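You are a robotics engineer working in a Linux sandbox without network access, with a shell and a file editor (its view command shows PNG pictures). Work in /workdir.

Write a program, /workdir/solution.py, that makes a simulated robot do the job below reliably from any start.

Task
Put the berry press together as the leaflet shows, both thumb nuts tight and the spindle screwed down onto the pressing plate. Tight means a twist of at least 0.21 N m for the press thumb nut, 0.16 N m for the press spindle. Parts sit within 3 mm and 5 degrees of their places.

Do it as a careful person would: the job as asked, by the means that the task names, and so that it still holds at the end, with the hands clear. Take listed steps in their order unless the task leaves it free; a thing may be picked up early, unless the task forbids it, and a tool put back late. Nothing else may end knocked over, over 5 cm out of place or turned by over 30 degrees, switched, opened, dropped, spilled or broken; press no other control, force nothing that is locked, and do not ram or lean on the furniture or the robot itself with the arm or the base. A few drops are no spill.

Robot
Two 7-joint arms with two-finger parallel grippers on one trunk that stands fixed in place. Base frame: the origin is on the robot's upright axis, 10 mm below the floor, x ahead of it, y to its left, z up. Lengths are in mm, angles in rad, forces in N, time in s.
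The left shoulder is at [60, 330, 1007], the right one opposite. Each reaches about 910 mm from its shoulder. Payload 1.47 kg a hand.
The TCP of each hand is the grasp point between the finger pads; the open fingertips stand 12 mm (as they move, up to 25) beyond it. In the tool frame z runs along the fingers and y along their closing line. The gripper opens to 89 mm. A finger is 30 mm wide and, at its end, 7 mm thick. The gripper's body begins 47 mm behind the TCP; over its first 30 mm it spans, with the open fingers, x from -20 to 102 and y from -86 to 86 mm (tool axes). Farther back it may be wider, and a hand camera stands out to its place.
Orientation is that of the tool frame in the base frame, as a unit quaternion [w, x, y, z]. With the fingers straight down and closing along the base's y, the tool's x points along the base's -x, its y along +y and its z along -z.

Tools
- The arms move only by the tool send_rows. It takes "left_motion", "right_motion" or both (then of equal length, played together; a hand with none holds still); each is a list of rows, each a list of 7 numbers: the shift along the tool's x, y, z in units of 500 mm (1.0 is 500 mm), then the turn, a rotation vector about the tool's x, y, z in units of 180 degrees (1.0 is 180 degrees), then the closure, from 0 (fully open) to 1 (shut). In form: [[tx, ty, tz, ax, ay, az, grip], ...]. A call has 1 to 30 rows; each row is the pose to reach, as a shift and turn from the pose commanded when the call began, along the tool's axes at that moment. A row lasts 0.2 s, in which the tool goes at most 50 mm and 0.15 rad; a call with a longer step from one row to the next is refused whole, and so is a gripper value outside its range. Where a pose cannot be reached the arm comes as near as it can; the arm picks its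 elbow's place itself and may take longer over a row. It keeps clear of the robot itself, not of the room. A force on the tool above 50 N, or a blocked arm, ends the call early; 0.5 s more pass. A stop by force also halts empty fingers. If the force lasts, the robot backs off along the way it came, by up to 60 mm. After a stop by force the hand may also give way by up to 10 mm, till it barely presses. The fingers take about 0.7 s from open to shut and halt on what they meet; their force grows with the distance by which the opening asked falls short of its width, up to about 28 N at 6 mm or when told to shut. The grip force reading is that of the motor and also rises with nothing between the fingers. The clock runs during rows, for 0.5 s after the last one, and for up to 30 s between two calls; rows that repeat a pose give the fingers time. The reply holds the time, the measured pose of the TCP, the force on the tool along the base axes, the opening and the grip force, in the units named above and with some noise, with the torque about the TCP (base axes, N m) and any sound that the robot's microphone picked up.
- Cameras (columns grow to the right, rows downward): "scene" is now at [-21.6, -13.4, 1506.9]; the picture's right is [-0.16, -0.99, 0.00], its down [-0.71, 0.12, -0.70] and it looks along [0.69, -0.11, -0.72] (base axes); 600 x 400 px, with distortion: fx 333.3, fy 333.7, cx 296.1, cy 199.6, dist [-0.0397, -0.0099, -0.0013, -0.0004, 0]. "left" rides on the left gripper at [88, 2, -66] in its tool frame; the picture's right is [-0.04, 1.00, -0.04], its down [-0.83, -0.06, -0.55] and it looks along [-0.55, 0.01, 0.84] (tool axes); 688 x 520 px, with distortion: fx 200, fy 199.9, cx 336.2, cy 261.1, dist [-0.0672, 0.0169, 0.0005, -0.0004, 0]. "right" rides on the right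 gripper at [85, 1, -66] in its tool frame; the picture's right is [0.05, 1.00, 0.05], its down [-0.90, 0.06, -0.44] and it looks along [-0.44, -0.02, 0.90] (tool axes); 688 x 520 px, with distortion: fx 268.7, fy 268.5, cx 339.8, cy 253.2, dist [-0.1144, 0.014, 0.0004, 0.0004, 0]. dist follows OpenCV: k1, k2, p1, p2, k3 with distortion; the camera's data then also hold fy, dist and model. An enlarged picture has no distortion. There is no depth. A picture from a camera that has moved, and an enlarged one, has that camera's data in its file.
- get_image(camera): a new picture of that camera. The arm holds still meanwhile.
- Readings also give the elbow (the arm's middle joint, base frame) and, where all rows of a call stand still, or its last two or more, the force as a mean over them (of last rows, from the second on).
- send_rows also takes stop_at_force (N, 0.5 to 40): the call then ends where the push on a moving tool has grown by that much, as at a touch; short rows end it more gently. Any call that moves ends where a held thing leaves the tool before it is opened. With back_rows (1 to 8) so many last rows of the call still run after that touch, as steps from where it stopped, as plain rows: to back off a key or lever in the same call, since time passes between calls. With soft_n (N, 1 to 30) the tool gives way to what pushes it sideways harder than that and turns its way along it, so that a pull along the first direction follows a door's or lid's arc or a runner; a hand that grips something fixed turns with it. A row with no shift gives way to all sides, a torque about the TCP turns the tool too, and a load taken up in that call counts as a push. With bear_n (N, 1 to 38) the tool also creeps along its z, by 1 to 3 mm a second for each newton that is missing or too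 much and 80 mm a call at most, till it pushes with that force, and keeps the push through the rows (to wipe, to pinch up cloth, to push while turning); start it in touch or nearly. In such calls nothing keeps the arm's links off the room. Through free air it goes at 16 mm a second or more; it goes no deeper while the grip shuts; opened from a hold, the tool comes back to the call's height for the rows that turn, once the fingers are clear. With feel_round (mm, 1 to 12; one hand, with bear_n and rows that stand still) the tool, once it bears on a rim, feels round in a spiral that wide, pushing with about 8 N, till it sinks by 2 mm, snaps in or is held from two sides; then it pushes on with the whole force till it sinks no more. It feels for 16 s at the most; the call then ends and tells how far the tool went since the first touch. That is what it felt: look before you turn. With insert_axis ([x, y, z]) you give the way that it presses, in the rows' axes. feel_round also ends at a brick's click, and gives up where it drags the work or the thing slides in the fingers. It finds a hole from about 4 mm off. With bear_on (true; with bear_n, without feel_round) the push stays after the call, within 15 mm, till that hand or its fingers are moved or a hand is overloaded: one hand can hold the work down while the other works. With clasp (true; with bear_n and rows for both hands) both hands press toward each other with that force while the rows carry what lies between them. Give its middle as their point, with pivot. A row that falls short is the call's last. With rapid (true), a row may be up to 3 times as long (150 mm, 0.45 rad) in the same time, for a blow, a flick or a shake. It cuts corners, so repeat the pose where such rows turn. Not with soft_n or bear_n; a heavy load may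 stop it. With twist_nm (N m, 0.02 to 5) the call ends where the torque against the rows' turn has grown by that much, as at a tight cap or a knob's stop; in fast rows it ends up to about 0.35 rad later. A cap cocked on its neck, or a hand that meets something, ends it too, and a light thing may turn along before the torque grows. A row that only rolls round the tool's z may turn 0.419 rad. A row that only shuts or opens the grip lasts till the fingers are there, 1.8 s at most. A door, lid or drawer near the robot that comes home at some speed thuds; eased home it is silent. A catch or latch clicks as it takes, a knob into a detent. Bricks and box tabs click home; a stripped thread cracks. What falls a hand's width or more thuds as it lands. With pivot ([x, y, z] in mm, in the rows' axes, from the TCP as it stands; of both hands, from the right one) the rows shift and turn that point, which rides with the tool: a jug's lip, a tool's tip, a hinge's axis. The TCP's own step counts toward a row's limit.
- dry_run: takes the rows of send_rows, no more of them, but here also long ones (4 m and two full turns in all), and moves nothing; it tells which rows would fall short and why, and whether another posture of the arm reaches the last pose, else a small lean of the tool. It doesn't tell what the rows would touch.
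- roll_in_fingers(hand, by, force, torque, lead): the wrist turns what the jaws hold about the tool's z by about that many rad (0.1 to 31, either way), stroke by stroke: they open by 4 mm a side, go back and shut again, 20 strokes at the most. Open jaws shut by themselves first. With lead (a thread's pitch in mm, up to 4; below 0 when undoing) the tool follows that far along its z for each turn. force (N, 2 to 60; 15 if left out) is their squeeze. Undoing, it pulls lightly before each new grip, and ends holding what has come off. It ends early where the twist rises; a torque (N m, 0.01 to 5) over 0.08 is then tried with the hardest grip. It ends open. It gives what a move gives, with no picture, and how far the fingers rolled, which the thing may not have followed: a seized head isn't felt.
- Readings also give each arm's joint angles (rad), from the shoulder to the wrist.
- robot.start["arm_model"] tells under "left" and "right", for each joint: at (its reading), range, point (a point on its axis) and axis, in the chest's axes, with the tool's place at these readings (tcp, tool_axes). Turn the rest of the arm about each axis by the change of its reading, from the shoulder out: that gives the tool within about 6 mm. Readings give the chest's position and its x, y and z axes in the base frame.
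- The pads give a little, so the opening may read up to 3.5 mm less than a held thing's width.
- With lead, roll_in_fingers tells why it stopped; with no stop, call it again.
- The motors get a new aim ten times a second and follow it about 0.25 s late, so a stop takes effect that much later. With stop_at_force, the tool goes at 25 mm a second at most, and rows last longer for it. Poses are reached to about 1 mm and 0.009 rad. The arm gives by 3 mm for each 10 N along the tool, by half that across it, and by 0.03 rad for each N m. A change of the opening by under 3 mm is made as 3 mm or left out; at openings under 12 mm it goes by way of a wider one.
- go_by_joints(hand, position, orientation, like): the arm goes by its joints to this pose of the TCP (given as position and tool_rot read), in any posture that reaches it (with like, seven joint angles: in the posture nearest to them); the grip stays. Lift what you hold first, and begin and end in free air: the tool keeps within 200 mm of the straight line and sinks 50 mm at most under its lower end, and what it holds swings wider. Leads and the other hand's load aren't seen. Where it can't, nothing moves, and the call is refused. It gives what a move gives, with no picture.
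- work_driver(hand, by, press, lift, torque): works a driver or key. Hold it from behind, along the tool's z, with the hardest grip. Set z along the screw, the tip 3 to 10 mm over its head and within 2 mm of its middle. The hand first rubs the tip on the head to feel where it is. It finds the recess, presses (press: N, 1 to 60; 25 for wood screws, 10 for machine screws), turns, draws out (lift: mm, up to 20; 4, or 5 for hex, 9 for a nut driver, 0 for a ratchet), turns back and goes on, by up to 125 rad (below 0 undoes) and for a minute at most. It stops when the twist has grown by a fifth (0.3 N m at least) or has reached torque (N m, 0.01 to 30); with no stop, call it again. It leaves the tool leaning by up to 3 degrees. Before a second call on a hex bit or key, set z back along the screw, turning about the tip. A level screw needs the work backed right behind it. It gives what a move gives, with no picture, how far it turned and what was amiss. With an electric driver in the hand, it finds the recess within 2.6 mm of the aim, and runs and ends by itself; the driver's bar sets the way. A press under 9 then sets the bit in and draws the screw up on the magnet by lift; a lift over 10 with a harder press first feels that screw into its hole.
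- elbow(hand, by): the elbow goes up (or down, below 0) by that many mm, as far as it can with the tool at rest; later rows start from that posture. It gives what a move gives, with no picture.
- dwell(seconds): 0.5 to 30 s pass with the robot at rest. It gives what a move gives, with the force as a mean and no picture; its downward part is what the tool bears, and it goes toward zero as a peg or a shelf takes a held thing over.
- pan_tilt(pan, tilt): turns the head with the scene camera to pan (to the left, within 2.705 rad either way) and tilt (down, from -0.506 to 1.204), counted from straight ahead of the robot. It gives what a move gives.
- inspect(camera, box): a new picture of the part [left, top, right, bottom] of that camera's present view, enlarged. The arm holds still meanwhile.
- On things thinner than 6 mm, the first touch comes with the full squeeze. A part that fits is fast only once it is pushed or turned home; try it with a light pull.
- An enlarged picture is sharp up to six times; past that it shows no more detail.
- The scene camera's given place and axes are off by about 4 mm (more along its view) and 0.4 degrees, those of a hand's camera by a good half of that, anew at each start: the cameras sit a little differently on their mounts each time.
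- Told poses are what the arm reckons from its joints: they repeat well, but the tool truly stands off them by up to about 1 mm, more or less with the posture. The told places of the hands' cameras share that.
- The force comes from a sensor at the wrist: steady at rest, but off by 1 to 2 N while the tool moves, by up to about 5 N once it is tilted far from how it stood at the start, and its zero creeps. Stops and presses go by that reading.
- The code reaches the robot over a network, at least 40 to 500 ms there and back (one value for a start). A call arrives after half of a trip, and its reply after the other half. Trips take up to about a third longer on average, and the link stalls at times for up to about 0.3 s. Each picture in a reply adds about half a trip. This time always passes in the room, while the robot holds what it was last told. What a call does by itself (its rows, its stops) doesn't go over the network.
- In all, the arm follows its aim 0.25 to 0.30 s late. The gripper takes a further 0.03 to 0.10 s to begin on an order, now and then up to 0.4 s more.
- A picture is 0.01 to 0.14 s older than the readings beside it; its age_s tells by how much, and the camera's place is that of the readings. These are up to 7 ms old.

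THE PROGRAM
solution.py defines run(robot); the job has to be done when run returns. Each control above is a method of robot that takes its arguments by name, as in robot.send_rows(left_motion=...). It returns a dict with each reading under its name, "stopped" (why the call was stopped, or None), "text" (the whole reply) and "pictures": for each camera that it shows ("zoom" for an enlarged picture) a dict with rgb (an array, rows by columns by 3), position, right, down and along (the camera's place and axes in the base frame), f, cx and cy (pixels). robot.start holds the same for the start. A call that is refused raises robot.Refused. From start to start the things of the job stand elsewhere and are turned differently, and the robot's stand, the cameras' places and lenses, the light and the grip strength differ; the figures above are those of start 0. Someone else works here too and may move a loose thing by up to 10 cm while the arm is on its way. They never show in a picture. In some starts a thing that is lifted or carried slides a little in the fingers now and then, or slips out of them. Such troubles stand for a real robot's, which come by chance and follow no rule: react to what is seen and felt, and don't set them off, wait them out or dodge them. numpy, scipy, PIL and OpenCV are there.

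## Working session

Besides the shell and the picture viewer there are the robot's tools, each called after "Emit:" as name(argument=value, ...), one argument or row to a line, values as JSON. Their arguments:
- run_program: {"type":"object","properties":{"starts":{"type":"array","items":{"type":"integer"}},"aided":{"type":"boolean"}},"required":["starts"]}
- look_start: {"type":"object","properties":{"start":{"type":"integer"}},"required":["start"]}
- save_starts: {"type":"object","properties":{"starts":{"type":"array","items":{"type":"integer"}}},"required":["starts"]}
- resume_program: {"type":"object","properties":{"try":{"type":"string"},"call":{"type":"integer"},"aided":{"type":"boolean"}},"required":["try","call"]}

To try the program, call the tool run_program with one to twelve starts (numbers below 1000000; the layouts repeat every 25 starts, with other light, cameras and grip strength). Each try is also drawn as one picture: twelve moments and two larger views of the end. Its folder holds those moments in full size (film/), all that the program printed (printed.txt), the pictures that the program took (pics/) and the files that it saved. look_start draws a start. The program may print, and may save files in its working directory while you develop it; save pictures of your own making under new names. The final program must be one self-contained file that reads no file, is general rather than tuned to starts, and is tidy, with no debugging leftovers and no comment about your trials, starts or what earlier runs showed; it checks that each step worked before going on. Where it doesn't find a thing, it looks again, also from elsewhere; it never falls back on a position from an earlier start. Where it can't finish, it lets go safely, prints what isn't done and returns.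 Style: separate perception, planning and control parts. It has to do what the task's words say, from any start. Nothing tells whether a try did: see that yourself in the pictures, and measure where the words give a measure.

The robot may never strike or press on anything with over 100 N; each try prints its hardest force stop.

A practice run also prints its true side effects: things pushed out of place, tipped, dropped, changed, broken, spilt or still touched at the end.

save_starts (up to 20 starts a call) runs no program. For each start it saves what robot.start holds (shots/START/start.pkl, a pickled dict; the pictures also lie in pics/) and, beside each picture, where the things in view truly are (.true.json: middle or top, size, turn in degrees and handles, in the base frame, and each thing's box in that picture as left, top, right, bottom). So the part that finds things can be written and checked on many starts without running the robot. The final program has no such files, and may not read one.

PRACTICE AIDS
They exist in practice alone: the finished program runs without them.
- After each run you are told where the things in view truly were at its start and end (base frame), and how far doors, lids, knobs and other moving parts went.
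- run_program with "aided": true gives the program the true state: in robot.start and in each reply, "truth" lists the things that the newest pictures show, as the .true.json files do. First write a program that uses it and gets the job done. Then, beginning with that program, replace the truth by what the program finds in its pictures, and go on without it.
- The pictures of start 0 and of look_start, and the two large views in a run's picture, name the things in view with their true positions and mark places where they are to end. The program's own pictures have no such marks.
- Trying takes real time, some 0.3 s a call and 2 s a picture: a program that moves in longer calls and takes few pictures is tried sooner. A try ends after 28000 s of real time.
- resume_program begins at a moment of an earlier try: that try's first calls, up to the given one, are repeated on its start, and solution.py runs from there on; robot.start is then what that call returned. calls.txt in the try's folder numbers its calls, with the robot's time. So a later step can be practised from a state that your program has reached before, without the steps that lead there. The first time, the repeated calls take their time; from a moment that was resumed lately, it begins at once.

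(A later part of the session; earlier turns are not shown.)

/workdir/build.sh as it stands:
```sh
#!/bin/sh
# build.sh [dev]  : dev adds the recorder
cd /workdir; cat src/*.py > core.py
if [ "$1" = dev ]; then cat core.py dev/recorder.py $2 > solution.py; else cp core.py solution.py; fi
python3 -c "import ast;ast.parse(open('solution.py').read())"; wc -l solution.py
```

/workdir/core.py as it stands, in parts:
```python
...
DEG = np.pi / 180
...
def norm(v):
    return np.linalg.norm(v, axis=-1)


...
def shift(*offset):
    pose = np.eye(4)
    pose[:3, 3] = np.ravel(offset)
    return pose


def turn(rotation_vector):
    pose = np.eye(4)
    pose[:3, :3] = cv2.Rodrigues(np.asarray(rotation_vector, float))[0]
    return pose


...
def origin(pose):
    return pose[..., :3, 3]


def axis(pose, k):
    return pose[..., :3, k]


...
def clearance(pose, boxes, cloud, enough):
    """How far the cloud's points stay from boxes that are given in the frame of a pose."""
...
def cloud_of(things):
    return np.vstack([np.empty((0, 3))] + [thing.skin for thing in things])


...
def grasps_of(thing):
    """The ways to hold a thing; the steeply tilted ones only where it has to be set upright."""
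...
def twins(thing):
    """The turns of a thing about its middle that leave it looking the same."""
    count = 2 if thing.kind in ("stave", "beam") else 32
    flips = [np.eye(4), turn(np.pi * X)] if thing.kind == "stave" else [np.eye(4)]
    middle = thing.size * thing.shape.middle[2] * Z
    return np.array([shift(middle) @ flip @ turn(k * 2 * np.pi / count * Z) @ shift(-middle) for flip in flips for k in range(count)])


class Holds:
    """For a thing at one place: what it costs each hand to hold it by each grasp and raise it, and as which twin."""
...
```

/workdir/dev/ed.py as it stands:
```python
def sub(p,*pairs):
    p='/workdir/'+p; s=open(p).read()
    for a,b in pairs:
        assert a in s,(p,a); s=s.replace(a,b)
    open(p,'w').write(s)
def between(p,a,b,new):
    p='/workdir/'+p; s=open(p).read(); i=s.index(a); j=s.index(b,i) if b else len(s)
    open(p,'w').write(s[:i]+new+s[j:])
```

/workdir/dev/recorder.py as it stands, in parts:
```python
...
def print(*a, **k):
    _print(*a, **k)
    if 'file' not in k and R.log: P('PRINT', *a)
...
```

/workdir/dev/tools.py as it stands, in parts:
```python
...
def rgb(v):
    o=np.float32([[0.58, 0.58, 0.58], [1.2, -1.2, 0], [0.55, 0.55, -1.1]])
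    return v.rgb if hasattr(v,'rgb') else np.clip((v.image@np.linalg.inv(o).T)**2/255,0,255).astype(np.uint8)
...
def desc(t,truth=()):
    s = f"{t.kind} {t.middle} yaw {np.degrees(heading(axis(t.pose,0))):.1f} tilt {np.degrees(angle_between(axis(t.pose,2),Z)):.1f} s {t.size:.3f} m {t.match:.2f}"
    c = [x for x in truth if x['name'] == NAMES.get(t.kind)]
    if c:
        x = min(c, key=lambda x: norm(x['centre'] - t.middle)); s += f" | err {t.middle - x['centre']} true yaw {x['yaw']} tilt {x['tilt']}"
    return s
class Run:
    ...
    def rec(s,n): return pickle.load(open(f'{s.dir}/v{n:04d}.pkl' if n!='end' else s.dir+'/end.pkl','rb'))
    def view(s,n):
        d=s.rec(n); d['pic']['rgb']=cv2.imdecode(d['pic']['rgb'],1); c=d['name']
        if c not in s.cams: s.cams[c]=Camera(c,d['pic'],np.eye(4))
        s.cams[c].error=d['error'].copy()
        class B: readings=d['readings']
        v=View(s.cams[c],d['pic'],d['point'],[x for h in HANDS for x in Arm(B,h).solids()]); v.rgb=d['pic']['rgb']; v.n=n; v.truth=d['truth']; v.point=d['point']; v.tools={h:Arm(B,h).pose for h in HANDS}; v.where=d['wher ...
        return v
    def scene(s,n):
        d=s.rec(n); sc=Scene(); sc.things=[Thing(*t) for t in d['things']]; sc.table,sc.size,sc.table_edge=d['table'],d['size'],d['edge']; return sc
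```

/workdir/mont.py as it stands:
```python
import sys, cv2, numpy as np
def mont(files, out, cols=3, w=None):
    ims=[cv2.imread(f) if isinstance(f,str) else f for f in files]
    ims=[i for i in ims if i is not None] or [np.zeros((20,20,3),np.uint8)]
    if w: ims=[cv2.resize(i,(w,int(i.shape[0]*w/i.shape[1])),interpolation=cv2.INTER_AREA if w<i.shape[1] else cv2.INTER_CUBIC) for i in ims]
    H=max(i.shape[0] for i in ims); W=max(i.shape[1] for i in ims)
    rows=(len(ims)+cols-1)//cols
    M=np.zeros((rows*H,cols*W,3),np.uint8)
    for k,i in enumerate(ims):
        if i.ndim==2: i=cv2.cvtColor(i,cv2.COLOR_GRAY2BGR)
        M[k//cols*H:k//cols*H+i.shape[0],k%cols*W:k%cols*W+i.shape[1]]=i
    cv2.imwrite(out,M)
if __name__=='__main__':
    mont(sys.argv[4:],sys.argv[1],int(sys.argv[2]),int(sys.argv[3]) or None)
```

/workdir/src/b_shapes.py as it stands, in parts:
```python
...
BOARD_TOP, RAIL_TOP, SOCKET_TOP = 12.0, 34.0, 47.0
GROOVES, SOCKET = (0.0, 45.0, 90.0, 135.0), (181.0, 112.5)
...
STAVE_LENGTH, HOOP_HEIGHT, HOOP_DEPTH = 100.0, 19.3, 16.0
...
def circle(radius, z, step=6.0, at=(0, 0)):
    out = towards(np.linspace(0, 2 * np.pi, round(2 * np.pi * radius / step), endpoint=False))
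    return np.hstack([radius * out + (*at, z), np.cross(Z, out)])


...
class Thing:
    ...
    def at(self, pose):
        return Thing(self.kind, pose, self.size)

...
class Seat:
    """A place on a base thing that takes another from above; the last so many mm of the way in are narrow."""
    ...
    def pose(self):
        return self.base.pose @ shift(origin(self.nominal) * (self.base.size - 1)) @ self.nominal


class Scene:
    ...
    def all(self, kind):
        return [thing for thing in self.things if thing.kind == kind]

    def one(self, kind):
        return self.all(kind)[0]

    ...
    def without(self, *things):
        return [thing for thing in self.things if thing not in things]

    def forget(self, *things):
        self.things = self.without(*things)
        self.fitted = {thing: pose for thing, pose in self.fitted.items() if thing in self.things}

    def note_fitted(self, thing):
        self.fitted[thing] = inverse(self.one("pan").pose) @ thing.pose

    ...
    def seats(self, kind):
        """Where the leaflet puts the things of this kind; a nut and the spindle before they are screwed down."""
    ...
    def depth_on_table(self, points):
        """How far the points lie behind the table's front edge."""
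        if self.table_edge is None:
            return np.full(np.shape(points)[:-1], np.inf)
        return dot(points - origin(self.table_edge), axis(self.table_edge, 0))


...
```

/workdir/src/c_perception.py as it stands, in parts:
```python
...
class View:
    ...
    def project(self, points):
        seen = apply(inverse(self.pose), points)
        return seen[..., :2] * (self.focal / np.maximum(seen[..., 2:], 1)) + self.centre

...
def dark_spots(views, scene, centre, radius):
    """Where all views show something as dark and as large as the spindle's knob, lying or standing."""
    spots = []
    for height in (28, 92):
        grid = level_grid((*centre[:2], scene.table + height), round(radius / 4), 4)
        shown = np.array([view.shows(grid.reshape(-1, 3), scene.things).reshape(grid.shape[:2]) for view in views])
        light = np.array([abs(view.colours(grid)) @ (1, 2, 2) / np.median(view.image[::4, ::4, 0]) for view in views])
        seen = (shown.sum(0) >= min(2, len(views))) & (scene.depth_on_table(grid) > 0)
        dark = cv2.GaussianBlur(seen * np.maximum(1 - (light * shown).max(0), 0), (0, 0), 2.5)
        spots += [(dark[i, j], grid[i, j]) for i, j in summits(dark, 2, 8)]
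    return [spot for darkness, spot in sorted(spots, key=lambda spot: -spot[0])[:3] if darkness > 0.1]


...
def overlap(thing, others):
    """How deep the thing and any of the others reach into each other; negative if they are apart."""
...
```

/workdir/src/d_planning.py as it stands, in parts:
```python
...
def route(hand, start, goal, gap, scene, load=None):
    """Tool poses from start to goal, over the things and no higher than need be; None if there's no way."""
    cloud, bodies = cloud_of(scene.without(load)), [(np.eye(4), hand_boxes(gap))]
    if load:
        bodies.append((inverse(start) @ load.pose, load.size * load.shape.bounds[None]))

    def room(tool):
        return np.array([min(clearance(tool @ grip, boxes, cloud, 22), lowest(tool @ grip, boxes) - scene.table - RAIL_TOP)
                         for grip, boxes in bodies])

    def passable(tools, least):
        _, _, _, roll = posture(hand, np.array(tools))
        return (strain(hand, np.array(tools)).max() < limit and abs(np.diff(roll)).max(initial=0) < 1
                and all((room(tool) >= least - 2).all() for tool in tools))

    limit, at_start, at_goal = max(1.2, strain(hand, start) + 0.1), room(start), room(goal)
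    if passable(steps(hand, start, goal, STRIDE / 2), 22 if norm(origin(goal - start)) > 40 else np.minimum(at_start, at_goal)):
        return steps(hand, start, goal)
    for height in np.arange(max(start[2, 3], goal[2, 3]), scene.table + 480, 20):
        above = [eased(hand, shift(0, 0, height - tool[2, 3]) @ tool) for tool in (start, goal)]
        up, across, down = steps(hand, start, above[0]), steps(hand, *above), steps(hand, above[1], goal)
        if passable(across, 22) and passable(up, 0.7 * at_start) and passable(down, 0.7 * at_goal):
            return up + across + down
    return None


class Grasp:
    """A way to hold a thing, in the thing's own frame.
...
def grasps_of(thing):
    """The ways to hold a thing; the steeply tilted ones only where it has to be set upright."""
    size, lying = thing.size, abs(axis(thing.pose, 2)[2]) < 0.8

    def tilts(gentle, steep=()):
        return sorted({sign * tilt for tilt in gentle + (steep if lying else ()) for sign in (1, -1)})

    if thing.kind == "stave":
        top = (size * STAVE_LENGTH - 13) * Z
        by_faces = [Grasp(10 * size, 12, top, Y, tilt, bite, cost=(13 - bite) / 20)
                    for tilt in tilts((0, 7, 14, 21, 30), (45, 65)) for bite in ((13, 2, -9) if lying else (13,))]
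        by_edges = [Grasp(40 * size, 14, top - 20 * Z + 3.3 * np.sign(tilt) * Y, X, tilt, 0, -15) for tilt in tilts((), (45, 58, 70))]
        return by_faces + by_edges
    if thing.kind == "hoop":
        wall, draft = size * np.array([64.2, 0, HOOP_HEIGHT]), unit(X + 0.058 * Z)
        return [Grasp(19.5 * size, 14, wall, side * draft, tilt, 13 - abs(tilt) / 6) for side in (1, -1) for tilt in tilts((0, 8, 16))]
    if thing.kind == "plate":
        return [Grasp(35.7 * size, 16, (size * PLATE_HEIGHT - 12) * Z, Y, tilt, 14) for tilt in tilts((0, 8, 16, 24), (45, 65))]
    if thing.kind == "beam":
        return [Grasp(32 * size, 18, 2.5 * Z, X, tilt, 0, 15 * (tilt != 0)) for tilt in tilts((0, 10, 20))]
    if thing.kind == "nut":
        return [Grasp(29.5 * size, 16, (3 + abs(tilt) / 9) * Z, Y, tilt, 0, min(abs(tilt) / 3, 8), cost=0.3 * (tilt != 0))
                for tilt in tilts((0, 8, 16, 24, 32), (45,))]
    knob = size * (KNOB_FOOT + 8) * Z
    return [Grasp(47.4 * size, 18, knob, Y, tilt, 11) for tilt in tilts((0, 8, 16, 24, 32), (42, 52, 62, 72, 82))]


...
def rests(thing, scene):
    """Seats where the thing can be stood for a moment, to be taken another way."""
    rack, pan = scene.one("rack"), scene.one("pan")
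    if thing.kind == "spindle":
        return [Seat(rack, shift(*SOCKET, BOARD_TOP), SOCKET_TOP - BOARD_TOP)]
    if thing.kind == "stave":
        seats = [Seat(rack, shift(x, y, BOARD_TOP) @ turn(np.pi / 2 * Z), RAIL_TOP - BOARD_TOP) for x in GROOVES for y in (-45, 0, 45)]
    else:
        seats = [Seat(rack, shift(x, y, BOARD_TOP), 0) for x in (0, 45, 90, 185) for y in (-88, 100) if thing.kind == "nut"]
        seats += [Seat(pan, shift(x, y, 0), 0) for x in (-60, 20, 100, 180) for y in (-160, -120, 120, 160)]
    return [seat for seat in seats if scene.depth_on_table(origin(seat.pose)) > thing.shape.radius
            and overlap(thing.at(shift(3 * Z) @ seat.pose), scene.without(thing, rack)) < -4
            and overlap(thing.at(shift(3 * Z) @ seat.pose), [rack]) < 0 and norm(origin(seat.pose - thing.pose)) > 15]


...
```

```bash
cd /workdir && ./build.sh dev && cd dev && cat > p5.py <<'EOF'
from tools import *
r=Run('019_start5'); sc=r.scene('end')
print([t.kind for t in sc.things])
for t,s in zip(sc.all('stave'),sc.seats('stave')): t.pose=s.pose; sc.note_fitted(t)
h=sc.one('hoop'); seat=sc.seats('hoop')[0]
g=grasps_of(h)
print(desc(h))
a=Holds(h,g,sc.without(h)); b=Holds(h,g,sc.without(h),seat)
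print(a.costs); print(b.costs)
cloud=cloud_of(sc.without(h))
for x in g:
    T=seat.pose@twins(h)@x.pose
    print(x.tilt, origin(x.pose), axis(x.pose,2)*100, [round(clearance(t,x.boxes,cloud,12),1) for t in T[:5]])
EOF
python3 p5.py
```

```text
1608 solution.py
['pan', 'leaflet', 'hoop', 'plate', 'beam', 'rack', 'stave', 'stave', 'stave', 'stave', 'stave', 'stave', 'stave', 'stave', 'spindle', 'nut', 'nut']
hoop [ 552.4 -629.7  761.7] yaw 0.0 tilt 0.1 s 0.945 m 0.00
[[inf inf inf inf inf inf inf inf inf inf]
 [0.6 0.3 0.  0.3 0.7 0.6 0.3 0.  0.3 0.7]]
[[inf inf inf inf inf inf inf inf inf inf]
 [inf inf inf inf inf inf inf inf inf inf]]
-16 [59.9  4.  32.3] [  5.6 -27.6 -96. ] [np.float64(0.0), np.float64(0.0), np.float64(0.0), np.float64(0.0), np.float64(0.0)]
-8 [59.9  1.9 31.4] [  5.7 -13.9 -98.9] [np.float64(0.0), np.float64(0.0), np.float64(0.0), np.float64(0.0), np.float64(0.0)]
0 [60.   0.  30.2] [  5.8   0.  -99.8] [np.float64(0.0), np.float64(0.0), np.float64(0.0), np.float64(0.0), np.float64(0.0)]
8 [59.9 -1.9 31.4] [  5.7  13.9 -98.9] [np.float64(0.0), np.float64(0.0), np.float64(0.0), np.float64(0.0), np.float64(0.0)]
16 [59.9 -4.  32.3] [  5.6  27.6 -96. ] [np.float64(0.0), np.float64(0.0), np.float64(0.0), np.float64(0.0), np.float64(0.0)]
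-16 [59.9 -4.  32.3] [  5.6  27.6 -96. ] [np.float64(0.0), np.float64(0.0), np.float64(0.0), np.float64(0.0), np.float64(0.0)]
-8 [59.9 -1.9 31.4] [  5.7  13.9 -98.9] [np.float64(0.0), np.float64(0.0), np.float64(0.0), np.float64(0.0), np.float64(0.0)]
0 [60.   0.  30.2] [  5.8   0.  -99.8] [np.float64(0.0), np.float64(0.0), np.float64(0.0), np.float64(0.0), np.float64(0.0)]
8 [59.9  1.9 31.4] [  5.7 -13.9 -98.9] [np.float64(0.0), np.float64(0.0), np.float64(0.0), np.float64(0.0), np.float64(0.0)]
16 [59.9  4.  32.3] [  5.6 -27.6 -96. ] [np.float64(0.0), np.float64(0.0), np.float64(0.0), np.float64(0.0), np.float64(0.0)]
```

```bash
cd /workdir && python3 - <<'EOF'
exec(open('/workdir/dev/ed.py').read())
sub('src/d_planning.py',("np.array([64.2, 0, HOOP_HEIGHT])","np.array([63, 0, HOOP_HEIGHT])"),("Grasp(19.5 * size, 14, wall, side * draft, tilt, 13 - abs(tilt) / 6)","Grasp(19.5, 14, wall, side * draft, tilt, 12 - abs(tilt) / 6)"))
EOF
./build.sh dev; cd dev; python3 p5.py; cat > p6.py <<'EOF'
from tools import *
r=Run('019_start3'); sc=r.scene('end')
ns=[n for n in r.ns if r.rec(n)['where'].endswith('survey>find>look_round')]; ns=ns[6:9]
sc.forget(*sc.all('nut'),*sc.all('spindle')); v=[r.view(n) for n in ns]
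print(v[0].point,[ (t['name'],t['centre']) for t in v[1].truth if 'spindle' in t['name']])
sp=dark_spots(v,sc,v[0].point,190); print(sp, sc.depth_on_table(np.array(sp)))
ims=[]
for x in v:
    im=x.rgb[...,::-1].copy()
    for p in sp: cv2.circle(im,tuple(int(a) for a in x.project(p)),6,(0,0,255),2)
    ims.append(im)
cv2.imwrite('../v/a.png',np.hstack(ims))
EOF
python3 p6.py
```

```text
1608 solution.py
['pan', 'leaflet', 'hoop', 'plate', 'beam', 'rack', 'stave', 'stave', 'stave', 'stave', 'stave', 'stave', 'stave', 'stave', 'spindle', 'nut', 'nut']
hoop [ 552.4 -629.7  761.7] yaw 0.0 tilt 0.1 s 0.945 m 0.00
[[inf inf inf inf inf inf inf inf inf inf]
 [0.6 0.3 0.  0.3 0.7 0.6 0.3 0.  0.3 0.7]]
[[2.2 2.  2.  1.6 1.7 1.9 1.7 2.  1.6 1.7]
 [1.7 1.4 1.1 1.4 1.7 1.7 1.4 1.1 1.4 1.7]]
-16 [58.7  4.3 33.3] [  5.6 -27.6 -96. ] [np.float64(0.0), np.float64(0.0), np.float64(0.8), np.float64(0.2), np.float64(0.0)]
-8 [58.7  2.  32.4] [  5.7 -13.9 -98.9] [np.float64(0.0), np.float64(0.0), np.float64(1.3), np.float64(0.2), np.float64(0.0)]
0 [58.8  0.  31.2] [  5.8   0.  -99.8] [np.float64(0.0), np.float64(0.0), np.float64(1.3), np.float64(0.0), np.float64(0.0)]
8 [58.7 -2.  32.4] [  5.7  13.9 -98.9] [np.float64(0.0), np.float64(0.2), np.float64(1.3), np.float64(0.0), np.float64(0.0)]
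16 [58.7 -4.3 33.3] [  5.6  27.6 -96. ] [np.float64(0.0), np.float64(0.2), np.float64(1.3), np.float64(0.0), np.float64(0.0)]
-16 [58.7 -4.3 33.3] [  5.6  27.6 -96. ] [np.float64(0.0), np.float64(0.2), np.float64(1.3), np.float64(0.0), np.float64(0.0)]
-8 [58.7 -2.  32.4] [  5.7  13.9 -98.9] [np.float64(0.0), np.float64(0.2), np.float64(1.3), np.float64(0.0), np.float64(0.0)]
0 [58.8  0.  31.2] [  5.8   0.  -99.8] [np.float64(0.0), np.float64(0.0), np.float64(1.3), np.float64(0.0), np.float64(0.0)]
8 [58.7  2.  32.4] [  5.7 -13.9 -98.9] [np.float64(0.0), np.float64(0.0), np.float64(1.3), np.float64(0.2), np.float64(0.0)]
16 [58.7  4.3 33.3] [  5.6 -27.6 -96. ] [np.float64(0.0), np.float64(0.0), np.float64(1.3), np.float64(0.2), np.float64(0.0)]
[650.  207.1 750.6] [('press spindle', [535.0, 163.0, 754.0])]Traceback (most recent call last):
  File "/workdir/dev/p6.py", line 6, in <module>
    sp=dark_spots(v,sc,v[0].point,190); print(sp, sc.depth_on_table(np.array(sp)))
                                                  ~~~~~~~~~~~~~~~~~^^^^^^^^^^^^^^
  File "/workdir/core.py", line 400, in depth_on_table
    return dot(points - origin(self.table_edge), axis(self.table_edge, 0))
               ~~~~~~~^~~~~~~~~~~~~~~~~~~~~~~~~
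ValueError: operands could not be broadcast together with shapes (0,) (3,) 
```

View /workdir/v/a.png

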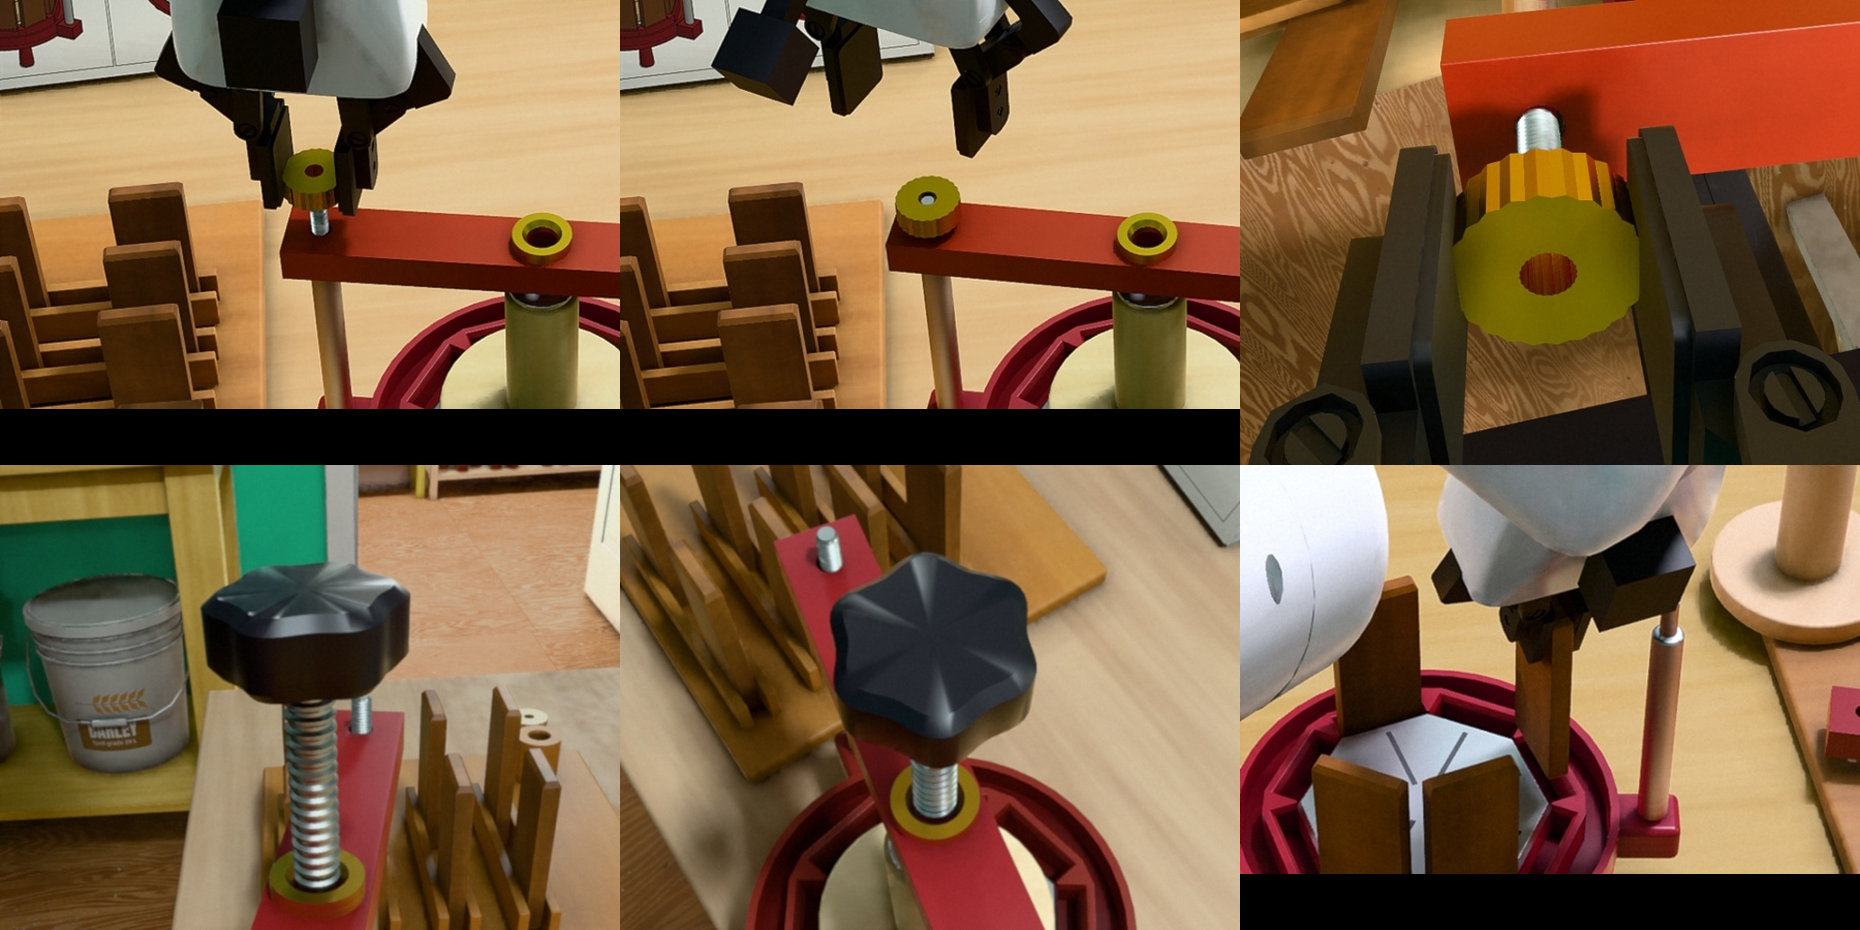

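```bash
cd /workdir/dev; sed -i 's/print(sp, sc.depth_on_table(np.array(sp)))/print(sp)/' p6.py; python3 p6.py
```

```text
[650.  207.1 750.6] [('press spindle', [535.0, 163.0, 754.0])]
[]
```

View /workdir/v/a.png

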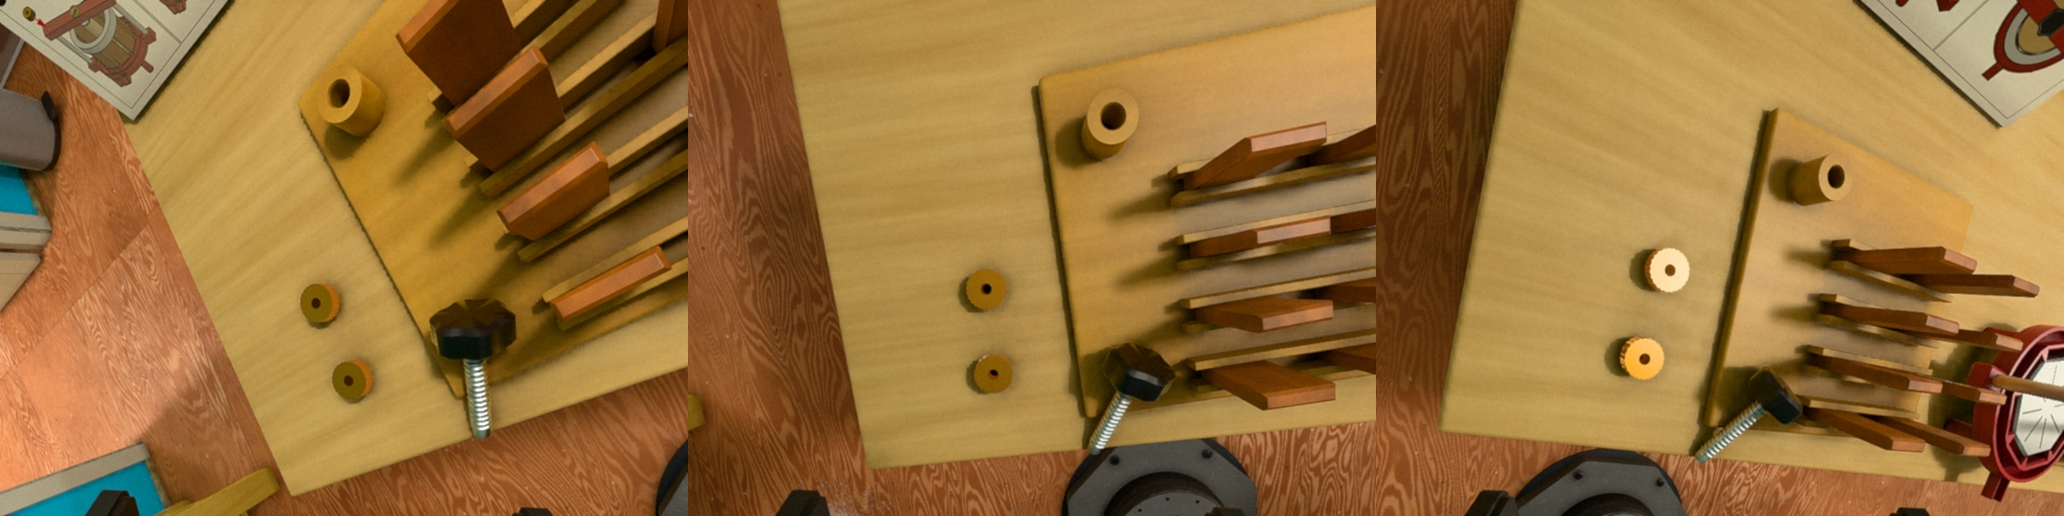

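```bash
cd /workdir && python3 - <<'EOF'
exec(open('/workdir/dev/ed.py').read())
sub('src/c_perception.py',("@ (1, 2, 2) /","@ (1, 1, 0.4) /"))
EOF
./build.sh dev; cd dev; python3 p6.py; sed -i "s/Run('019_start3')/Run(sys.argv[1])/" p6.py; python3 p6.py 017_start1; cp ../v/a.png ../v/b.png;  python3 p6.py 019_start11; cd ..; python3 mont.py v/c.png 1 1800 v/b.png v/a.png
```

```text
1608 solution.py
[650.  207.1 750.6] [('press spindle', [535.0, 163.0, 754.0])]
[array([562. , 151.1, 758.6], dtype=float32), array([678. ,  15.1, 758.6], dtype=float32)]
[648.8 336.8 752. ] [('press spindle', [766.0, 300.0, 754.0])]
[array([796.8, 296.8, 760. ], dtype=float32), array([568.8, 144.8, 760. ], dtype=float32)]
[686.1 163.3 760.4] [('press spindle', [642.0, 230.0, 756.0])]
[array([610.1, 219.3, 768.4], dtype=float32), array([698.1, -28.7, 768.4], dtype=float32)]
```

View /workdir/v/c.png

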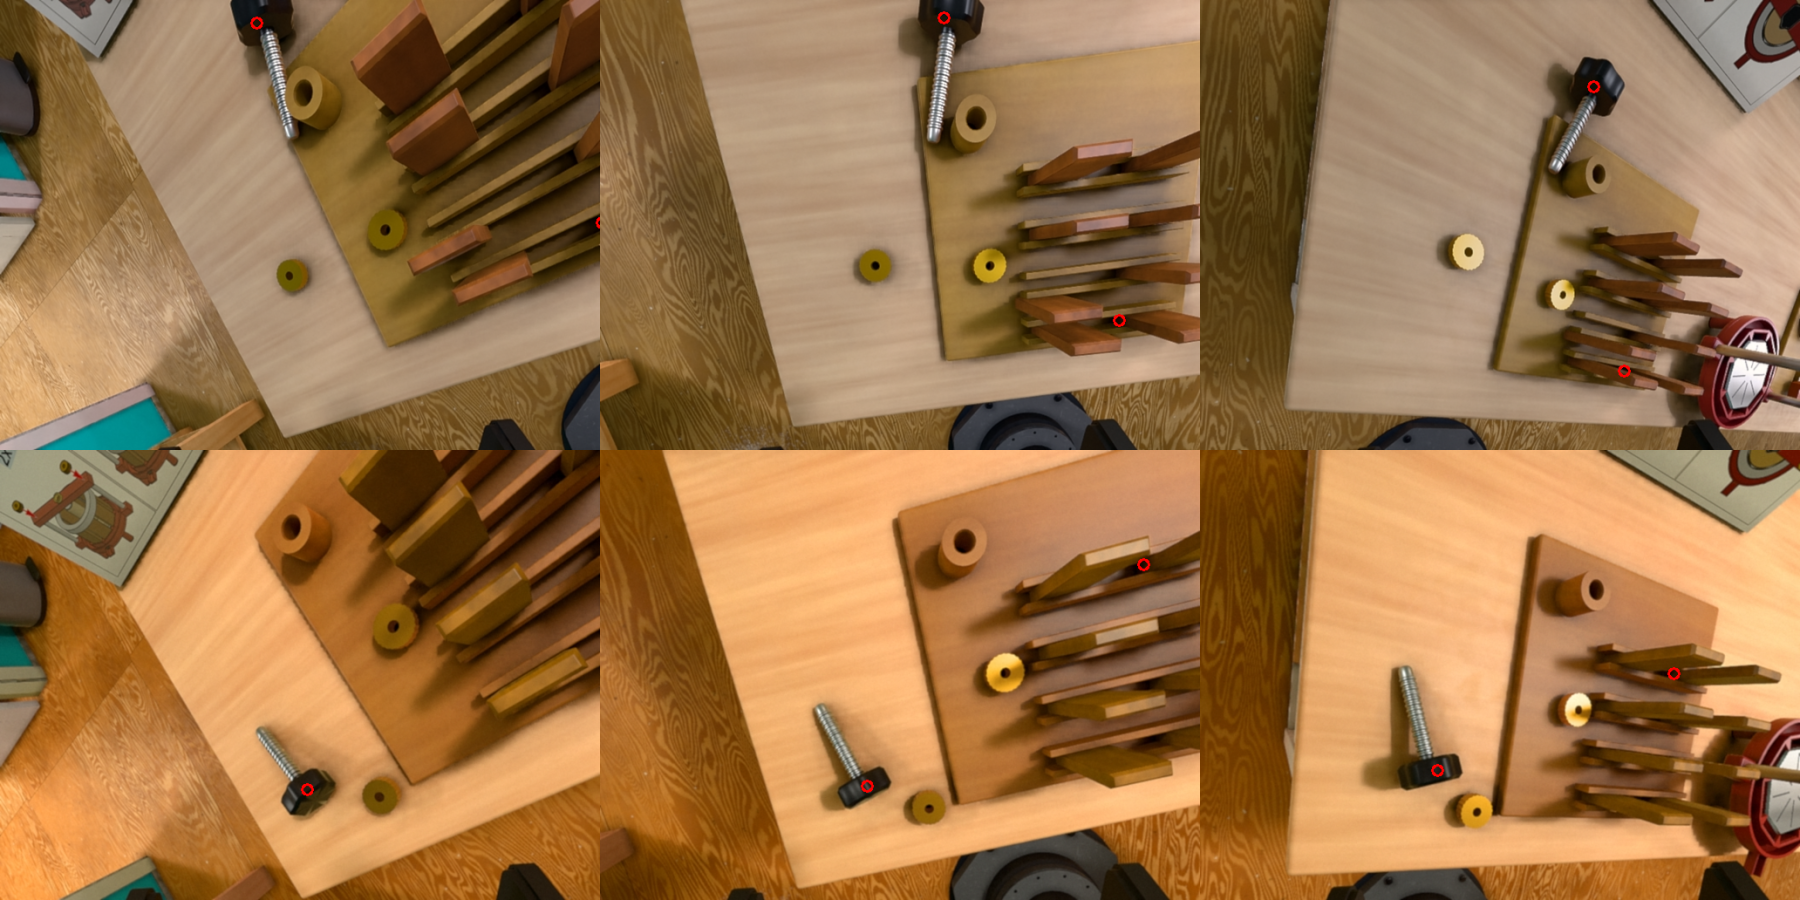

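```bash
cd /workdir && python3 - <<'EOF'
exec(open('/workdir/dev/ed.py').read())
sub('src/d_planning.py',
("passable(up, 0.7 * at_start) and passable(down, 0.7 * at_goal)","passable(up, at_start - 0.3 * abs(at_start)) and passable(down, at_goal - 0.3 * abs(at_goal))"),
("""        return by_faces + by_edges
""","""        return by_faces + by_edges + [Grasp(40 * size, 14, top, X, tilt, 10, cost=2) for tilt in tilts((0, 12, 24))]
"""),
("(42, 52, 62, 72, 82))","(42, 52, 62, 72, 82, 95, 110))"),
("""    if thing.kind == "spindle":
        return [Seat(rack, shift(*SOCKET, BOARD_TOP), SOCKET_TOP - BOARD_TOP)]
    if thing.kind == "stave":
""","""    if thing.kind == "spindle":
        seats = [Seat(rack, shift(x, 195, 5.4) @ turn(-76 * DEG * Y), 0) for x in (80, 130, 180)]
    elif thing.kind == "stave":
"""),
("""    return [seat for seat in seats if scene.depth_on_table(origin(seat.pose)) > thing.shape.radius
            and overlap(thing.at(shift(3 * Z) @ seat.pose), scene.without(thing, rack)) < -4
            and overlap(thing.at(shift(3 * Z) @ seat.pose), [rack]) < 0 and norm(origin(seat.pose - thing.pose)) > 15]
""","""    seats = [seat for seat in seats if scene.depth_on_table(origin(seat.pose)) > 35
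             and overlap(thing.at(shift(3 * Z) @ seat.pose), scene.without(thing, rack)) < -4
             and overlap(thing.at(shift(3 * Z) @ seat.pose), [rack]) < 0]
    seats += [Seat(rack, shift(*SOCKET, BOARD_TOP), SOCKET_TOP - BOARD_TOP)] * (thing.kind == "spindle")
    return [seat for seat in seats if norm(origin(seat.pose - thing.pose)) > 15]
"""))
EOF
./build.sh dev; cd dev; time python3 p4.py
```

```text
1610 solution.py
    spindle [656.1 306.9 771. ] yaw -16.5 tilt 65.0 s 0.993 m 0.53 | err [ 0.1 -2.1 -1. ] true yaw 106.0 tilt 66
    nut [590.6 274.4 768.6] yaw -0.0 tilt 1.4 s 0.993 m 0.77 | err [-0.4 -0.6 -1.4] true yaw -139.0 tilt 0
    nut [597.6 334.5 756.7] yaw 0.0 tilt 0.4 s 0.993 m 0.76 | err [ 0.6 -0.5 -1.3] true yaw -88.0 tilt 0
../runs/019_start0
st:l21/2.4 st:l0/0.1 st:l7/0.7 st:l7/1.1 st:l7/1.1 st:r7/1.4 st:l0/0.2 st:r0/0.6 ho:r0/1.4 pl:r8/0.6 be:r0/0.1 nu:l0/0.7 nu:l24/3.0 screw r522 screw l620 sp:l32/2.9 screw r588
7
    spindle [691.5 426.6 754.4] yaw 105.5 tilt 77.0 s 0.921 m 0.54 | err [ 2.5 -0.4 -1.6] true yaw -90.0 tilt 76
    nut [539.2 383.4 745.6] yaw 0.0 tilt 0.5 s 0.921 m 0.72 | err [ 2.2 -0.6 -2.4] true yaw -77.0 tilt 0
    nut [521.9 305.3 748.3] yaw 180.0 tilt 26.5 s 0.921 m 0.69 | err [ 1.9  0.3 -1.7] true yaw -80.0 tilt 25
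../runs/019_start10
st:l7/0.6 st:l0/0.3 st:l7/0.6 st:l0/0.3 st:l0/0.3 st:r14/1.5 st:l0/0.2 st:r0/0.5 ho:r0/1.0 pl:r0/0.0 be:r0/0.2 nu:l0/0.1 nu:r24/3.9 screw l562 screw r536 sp:l72/6.5 screw r579
8
    spindle [641.4 229.7 754.5] yaw -99.1 tilt 75.1 s 0.956 m 0.54 | err [-0.6 -0.3 -1.5] true yaw -83.0 tilt 76
    nut [570.6 178.3 746.1] yaw -0.0 tilt 0.6 s 0.956 m 0.75 | err [-0.4 -0.7 -1.9] true yaw -149.0 tilt 0
    nut [659.   86.3 758. ] yaw -0.0 tilt 2.7 s 0.956 m 0.71 | err [ 1.  -1.7 -1. ] true yaw -177.0 tilt 0
../runs/019_start11
st:r14/1.2 st:r0/0.2 st:r0/0.1 st:l14/2.2 st:r7/0.9 st:r0/0.2 st:r0/0.2 st:r0/0.1 ho:r0/1.1 pl:r0/0.0 be:r0/0.1 nu:l16/2.4 nu:r8/1.6 screw r453 screw r540 sp:r-16/2.6 screw r511
8
    spindle [536.8 162.2 754.6] yaw 27.5 tilt 66.2 s 0.982 m 0.65 | err [ 1.8 -0.8  0.6] true yaw 149.0 tilt 67
    nut [641.5 242.7 738.4] yaw 0.0 tilt 0.3 s 0.982 m 0.74 | err [-0.5 -0.3 -0.6] true yaw 105.0 tilt 0
    nut [577.1 250.3 738.2] yaw -0.0 tilt 0.6 s 0.982 m 0.73 | err [ 0.1 -0.7 -0.8] true yaw 173.0 tilt 0
../runs/019_start3
st:l0/1.1 st:r0/0.1 st:r0/0.2 st:r7/1.1 st:r0/0.2 st:r0/0.2 st:l7/1.1 st:r0/0.1 ho:r0/1.3 pl:r0/0.0 be:r0/0.1 nu:r24/2.7 nu:l8/1.5 screw r549 screw r471 sp:l42/3.9 screw r524
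8
    spindle [825.8 181.3 758.7] yaw -109.3 tilt 74.8 s 0.945 m 0.64 | err [-3.2 -0.7  2.7] true yaw 15.0 tilt 76
    nut [619.3 231.3 748.8] yaw -0.0 tilt 0.3 s 0.945 m 0.83 | err [ 0.3 -0.7  0.8] true yaw -48.0 tilt 0
    nut [703.1 206.  749. ] yaw 0.0 tilt 0.1 s 0.945 m 0.83 | err [-0.9 -1.   1. ] true yaw 149.0 tilt 0
../runs/019_start5
st:l0/0.3 st:r0/0.5 st:r14/1.5 st:r0/0.2 st:l7/1.0 st:r0/0.1 st:r0/0.3 st:r30/3.0(rest) st:r0/0.3 ho:r0/1.1 pl:r0/0.0 be:r0/0.1 nu:l16/1.9 nu:l24/2.7 screw r555 screw r428 sp:l-52/4.7 screw r507
9
    spindle [765.3 299.5 753.2] yaw 67.0 tilt 83.2 s 0.932 m 0.59 | err [-0.7 -0.5 -0.8] true yaw 168.0 tilt 86
    nut [625.2 264.7 751.9] yaw -0.0 tilt 2.4 s 0.932 m 0.74 | err [-0.8 -0.3 -0.1] true yaw -170.0 tilt 0
    nut [632.  365.  740.4] yaw 0.0 tilt 1.3 s 0.932 m 0.70 | err [-0.   0.  -0.6] true yaw -107.0 tilt 0
../runs/017_start1
st:l7/0.6 st:l0/0.3 st:l0/0.2 st:l0/0.3 st:l0/0.6 st:r0/0.7 st:l0/4.3(rest) st:l14/1.7 st:r0/0.4 ho:r0/1.1 pl:r8/0.6 be:r0/0.1 nu:l0/0.1 nu:l16/2.5 screw r512 screw l603 sp:l95/9.3 screw r578
9
real	1m39.389s
user	1m39.492s
sys	0m0.144s
```

Emit:
run_program(
  starts=[1,3,5,10],
  aided=true,
)

```text
start 1: the program ran to its end; ended at 398 s after 215 calls; force stops 0; side effects: none; picture: runs/020_start1/film.png
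truly, at the start (base frame, mm): press pan middle [880.0, -122.0, 828.0], turned -89.0 degrees; basket stave middle [567.0, 205.0, 791.0], turned 92.0 degrees; basket stave middle [572.0, 126.0, 791.0], turned -85.0 degrees; basket stave middle [592.0, 221.0, 791.0], turned 93.0 degrees; basket stave middle [613.0, 128.0, 791.0], turned 93.0 degrees; basket stave middle [650.0, 209.0, 791.0], turned -87.0 degrees; basket stave middle [655.0, 131.0, 791.0], turned -87.0 degrees; basket stave middle [692.0, 212.0, 791.0], turned -87.0 degrees; basket stave middle [696.0, 133.0, 791.0], turned -87.0 degrees; basket hoop middle [756.0, -478.0, 754.0], turned -89.0 degrees; pressing plate middle [755.0, -323.0, 792.0], turned -89.0 degrees; press beam middle [638.0, -434.0, 766.0], turned -78.0 degrees; press thumb nut middle [632.0, 365.0, 741.0], turned -107.0 degrees; press thumb nut middle [626.0, 265.0, 752.0], turned -170.0 degrees; press spindle middle [766.0, 300.0, 754.0], turned 168.0 degrees
truly, at the end (base frame, mm): press pan middle [608.0, -90.0, 828.0], turned -98.0 degrees; basket stave middle [567.0, 205.0, 791.0], turned 92.0 degrees; basket stave middle [572.0, 126.0, 791.0], turned -85.0 degrees; basket stave middle [592.0, 221.0, 791.0], turned 93.0 degrees; basket stave middle [567.0, -105.0, 820.0], turned 105.0 degrees; basket stave middle [572.0, -64.0, 820.0], turned -120.0 degrees; basket stave middle [649.0, -44.0, 820.0], turned -30.0 degrees; basket stave middle [606.0, -38.0, 820.0], turned 15.0 degrees; basket stave middle [593.0, -140.0, 820.0], turned -30.0 degrees; basket hoop middle [756.0, -478.0, 754.0], turned -89.0 degrees; pressing plate middle [755.0, -323.0, 792.0], turned -89.0 degrees; press beam middle [638.0, -434.0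, 766.0], turned -78.0 degrees; press thumb nut middle [632.0, 365.0, 741.0], turned -107.0 degrees; press thumb nut middle [626.0, 265.0, 752.0], turned -170.0 degrees; press spindle middle [766.0, 300.0, 754.0], turned 167.0 degrees; stave board middle [660.0, 196.0, 755.0], turned -87.0 degrees
the right arm was stopped: the arm fell short; looking again
^^^^^^^^^^^^^^^^^^^^^^^^^^^
  File "solution.py", line 1150, in follow
    raise Mishap(f"the {self.hand} arm was stopped: {stopped}")
<run_path>.Mishap: the right arm was stopped: the arm fell short

real 419s cpu 32s

start 3: the program ran to its end; ended at 1231 s after 542 calls; force stops 0; side effects: bp spindle is still touched; picture: runs/020_start3/film.png
truly, at the start (base frame, mm): press pan middle [738.0, -233.0, 831.0], turned -87.0 degrees; basket stave middle [550.0, 76.0, 792.0], turned 89.0 degrees; basket stave middle [548.0, -8.0, 792.0], turned 89.0 degrees; basket stave middle [595.0, 75.0, 792.0], turned -90.0 degrees; basket stave middle [593.0, -9.0, 792.0], turned 89.0 degrees; basket stave middle [639.0, 74.0, 792.0], turned -91.0 degrees; basket stave middle [637.0, -10.0, 792.0], turned -91.0 degrees; basket stave middle [683.0, 73.0, 792.0], turned -91.0 degrees; basket stave middle [682.0, -11.0, 792.0], turned -91.0 degrees; basket hoop middle [652.0, -586.0, 753.0], turned -94.0 degrees; pressing plate middle [666.0, -435.0, 793.0], turned -94.0 degrees; press beam middle [523.0, -499.0, 766.0], turned 88.0 degrees; press thumb nut middle [577.0, 251.0, 739.0], turned 173.0 degrees; press thumb nut middle [642.0, 243.0, 739.0], turned 105.0 degrees; press spindle middle [535.0, 163.0, 754.0], turned 149.0 degrees; hoop board middle [615.0, -517.0, 742.0], turned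 -94.0 degrees
truly, at the end (base frame, mm): press pan middle [567.0, -203.0, 831.0], turned -100.0 degrees; basket stave middle [613.0, -156.0, 823.0], turned -33.0 degrees; basket stave middle [593.0, -263.0, 823.0], turned 12.0 degrees; basket stave middle [523.0, -218.0, 823.0], turned -78.0 degrees; basket stave middle [629.0, -237.0, 823.0], turned 57.0 degrees; basket stave middle [531.0, -173.0, 823.0], turned -123.0 degrees; basket stave middle [638.0, -193.0, 823.0], turned 102.0 degrees; basket stave middle [568.0, -147.0, 823.0], turned 12.0 degrees; basket stave middle [548.0, -255.0, 823.0], turned 147.0 degrees; basket hoop middle [580.0, -205.0, 865.0], turned 32.0 degrees; pressing plate middle [581.0, -205.0, 841.0], turned -57.0 degrees; press beam middle [580.0, -205.0, 910.0], turned -100.0 degrees; press thumb nut middle [561.0, -307.0, 924.0], turned -162.0 degrees; press thumb nut middle [599.0, -103.0, 924.0], turned 77.0 degrees; press spindle middle [579.0, -206.0, 972.0], turned -179.0 degrees; stave board middle [649.0, 59.0, 754.0], turned -91.0 degrees
the fingers didn't close on the plate; looking again
the spindle wouldn't go in; looking again
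y.arms[move.hand], thing, move)
    ~~~~~~~~~~~~^^^^^^^^^^^^^^^^^^^^^^^^^^^^^^^^^^^^^^^^
  File "solution.py", line 1503, in recover
    raise Mishap("still holding")
<run_path>.Mishap: still holding

real 1559s cpu 46s

start 5: the program ran to its end; ended at 1382 s after 558 calls; force stops 0; side effects: none; picture: runs/020_start5/film.png
truly, at the start (base frame, mm): press pan middle [756.0, -295.0, 836.0], turned -101.0 degrees; basket stave middle [603.0, 76.0, 799.0], turned 76.0 degrees; basket stave middle [584.0, -2.0, 799.0], turned 76.0 degrees; basket stave middle [645.0, 66.0, 799.0], turned 76.0 degrees; basket stave middle [625.0, -12.0, 799.0], turned -105.0 degrees; basket stave middle [686.0, 55.0, 799.0], turned -104.0 degrees; basket stave middle [667.0, -23.0, 799.0], turned -104.0 degrees; basket stave middle [727.0, 45.0, 799.0], turned -104.0 degrees; basket stave middle [708.0, -33.0, 799.0], turned -104.0 degrees; basket hoop middle [551.0, -628.0, 762.0], turned -108.0 degrees; pressing plate middle [630.0, -510.0, 801.0], turned -124.0 degrees; press beam middle [447.0, -528.0, 775.0], turned -125.0 degrees; press thumb nut middle [704.0, 207.0, 748.0], turned 149.0 degrees; press thumb nut middle [619.0, 232.0, 748.0], turned -48.0 degrees; press spindle middle [829.0, 182.0, 756.0], turned 15.0 degrees; hoop board middle [533.0, -547.0, 752.0], turned -108.0 degrees
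truly, at the end (base frame, mm): press pan middle [558.0, -188.0, 836.0], turned -120.0 degrees; basket stave middle [604.0, -239.0, 828.0], turned 38.0 degrees; basket stave middle [562.0, -251.0, 828.0], turned -8.0 degrees; basket stave middle [535.0, -149.0, 828.0], turned 38.0 degrees; basket stave middle [525.0, -229.0, 828.0], turned -52.0 degrees; basket stave middle [513.0, -187.0, 828.0], turned -97.0 degrees; basket stave middle [614.0, -160.0, 828.0], turned 128.0 degrees; basket stave middle [625.0, -202.0, 828.0], turned 83.0 degrees; basket stave middle [577.0, -138.0, 828.0], turned 173.0 degrees; basket hoop middle [571.0, -194.0, 870.0], turned -81.0 degrees; pressing plate middle [570.0, -194.0, 846.0], turned -87.0 degrees; press beam middle [569.0, -194.0, 913.0], turned -120.0 degrees; press thumb nut middle [520.0, -280.0, 926.0], turned 106.0 degrees; press thumb nut middle [619.0, -108.0, 926.0], turned -74.0 degrees; press spindle middle [569.0, -194.0, 939.0], turned 28.0 degrees; hoop board middle [533.0, -547.0, 752.0], turned -108.0 degrees
real 1841s cpu 45s

start 10: the program ran to its end; ended at 1014 s after 532 calls; force stops 0; side effects: bp spindle is still touched; picture: runs/020_start10/film.png
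truly, at the start (base frame, mm): press pan middle [781.0, -39.0, 834.0], turned -72.0 degrees; basket stave middle [548.0, 250.0, 798.0], turned -94.0 degrees; basket stave middle [542.0, 166.0, 798.0], turned 86.0 degrees; basket stave middle [590.0, 247.0, 798.0], turned -94.0 degrees; basket stave middle [584.0, 169.0, 798.0], turned -92.0 degrees; basket stave middle [631.0, 244.0, 798.0], turned -94.0 degrees; basket stave middle [625.0, 166.0, 798.0], turned -94.0 degrees; basket stave middle [673.0, 241.0, 798.0], turned -94.0 degrees; basket stave middle [667.0, 162.0, 798.0], turned -94.0 degrees; basket hoop middle [736.0, -407.0, 761.0], turned -84.0 degrees; pressing plate middle [708.0, -268.0, 798.0], turned 106.0 degrees; press beam middle [589.0, -349.0, 770.0], turned 81.0 degrees; press thumb nut middle [537.0, 384.0, 748.0], turned -77.0 degrees; press thumb nut middle [520.0, 305.0, 750.0], turned -80.0 degrees; press spindle middle [689.0, 427.0, 756.0], turned -90.0 degrees; stave board middle [639.0, 229.0, 762.0], turned -94.0 degrees
truly, at the end (base frame, mm): press pan middle [587.0, -55.0, 834.0], turned -84.0 degrees; basket stave middle [551.0, -80.0, 827.0], turned -62.0 degrees; basket stave middle [626.0, -102.0, 827.0], turned 28.0 degrees; basket stave middle [574.0, -5.0, 827.0], turned -152.0 degrees; basket stave middle [653.0, -70.0, 827.0], turned -107.0 degrees; basket stave middle [546.0, -38.0, 827.0], turned -107.0 degrees; basket stave middle [584.0, -107.0, 827.0], turned -17.0 degrees; basket stave middle [615.0, -1.0, 827.0], turned -17.0 degrees; basket stave middle [649.0, -27.0, 827.0], turned -62.0 degrees; basket hoop middle [600.0, -53.0, 867.0], turned 0.0 degrees; pressing plate middle [600.0, -53.0, 843.0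], turned 134.0 degrees; press beam middle [599.0, -54.0, 909.0], turned 96.0 degrees; press thumb nut middle [590.0, 43.0, 922.0], turned 77.0 degrees; press thumb nut middle [609.0, -150.0, 922.0], turned -165.0 degrees; press spindle middle [603.0, -57.0, 971.0], turned -98.0 degrees; stave board middle [639.0, 229.0, 762.0], turned -94.0 degrees
the spindle wouldn't go in; looking again
y.arms[move.hand], thing, move)
    ~~~~~~~~~~~~^^^^^^^^^^^^^^^^^^^^^^^^^^^^^^^^^^^^^^^^
  File "solution.py", line 1503, in recover
    raise Mishap("still holding")
<run_path>.Mishap: still holding

real 1427s cpu 46s
```

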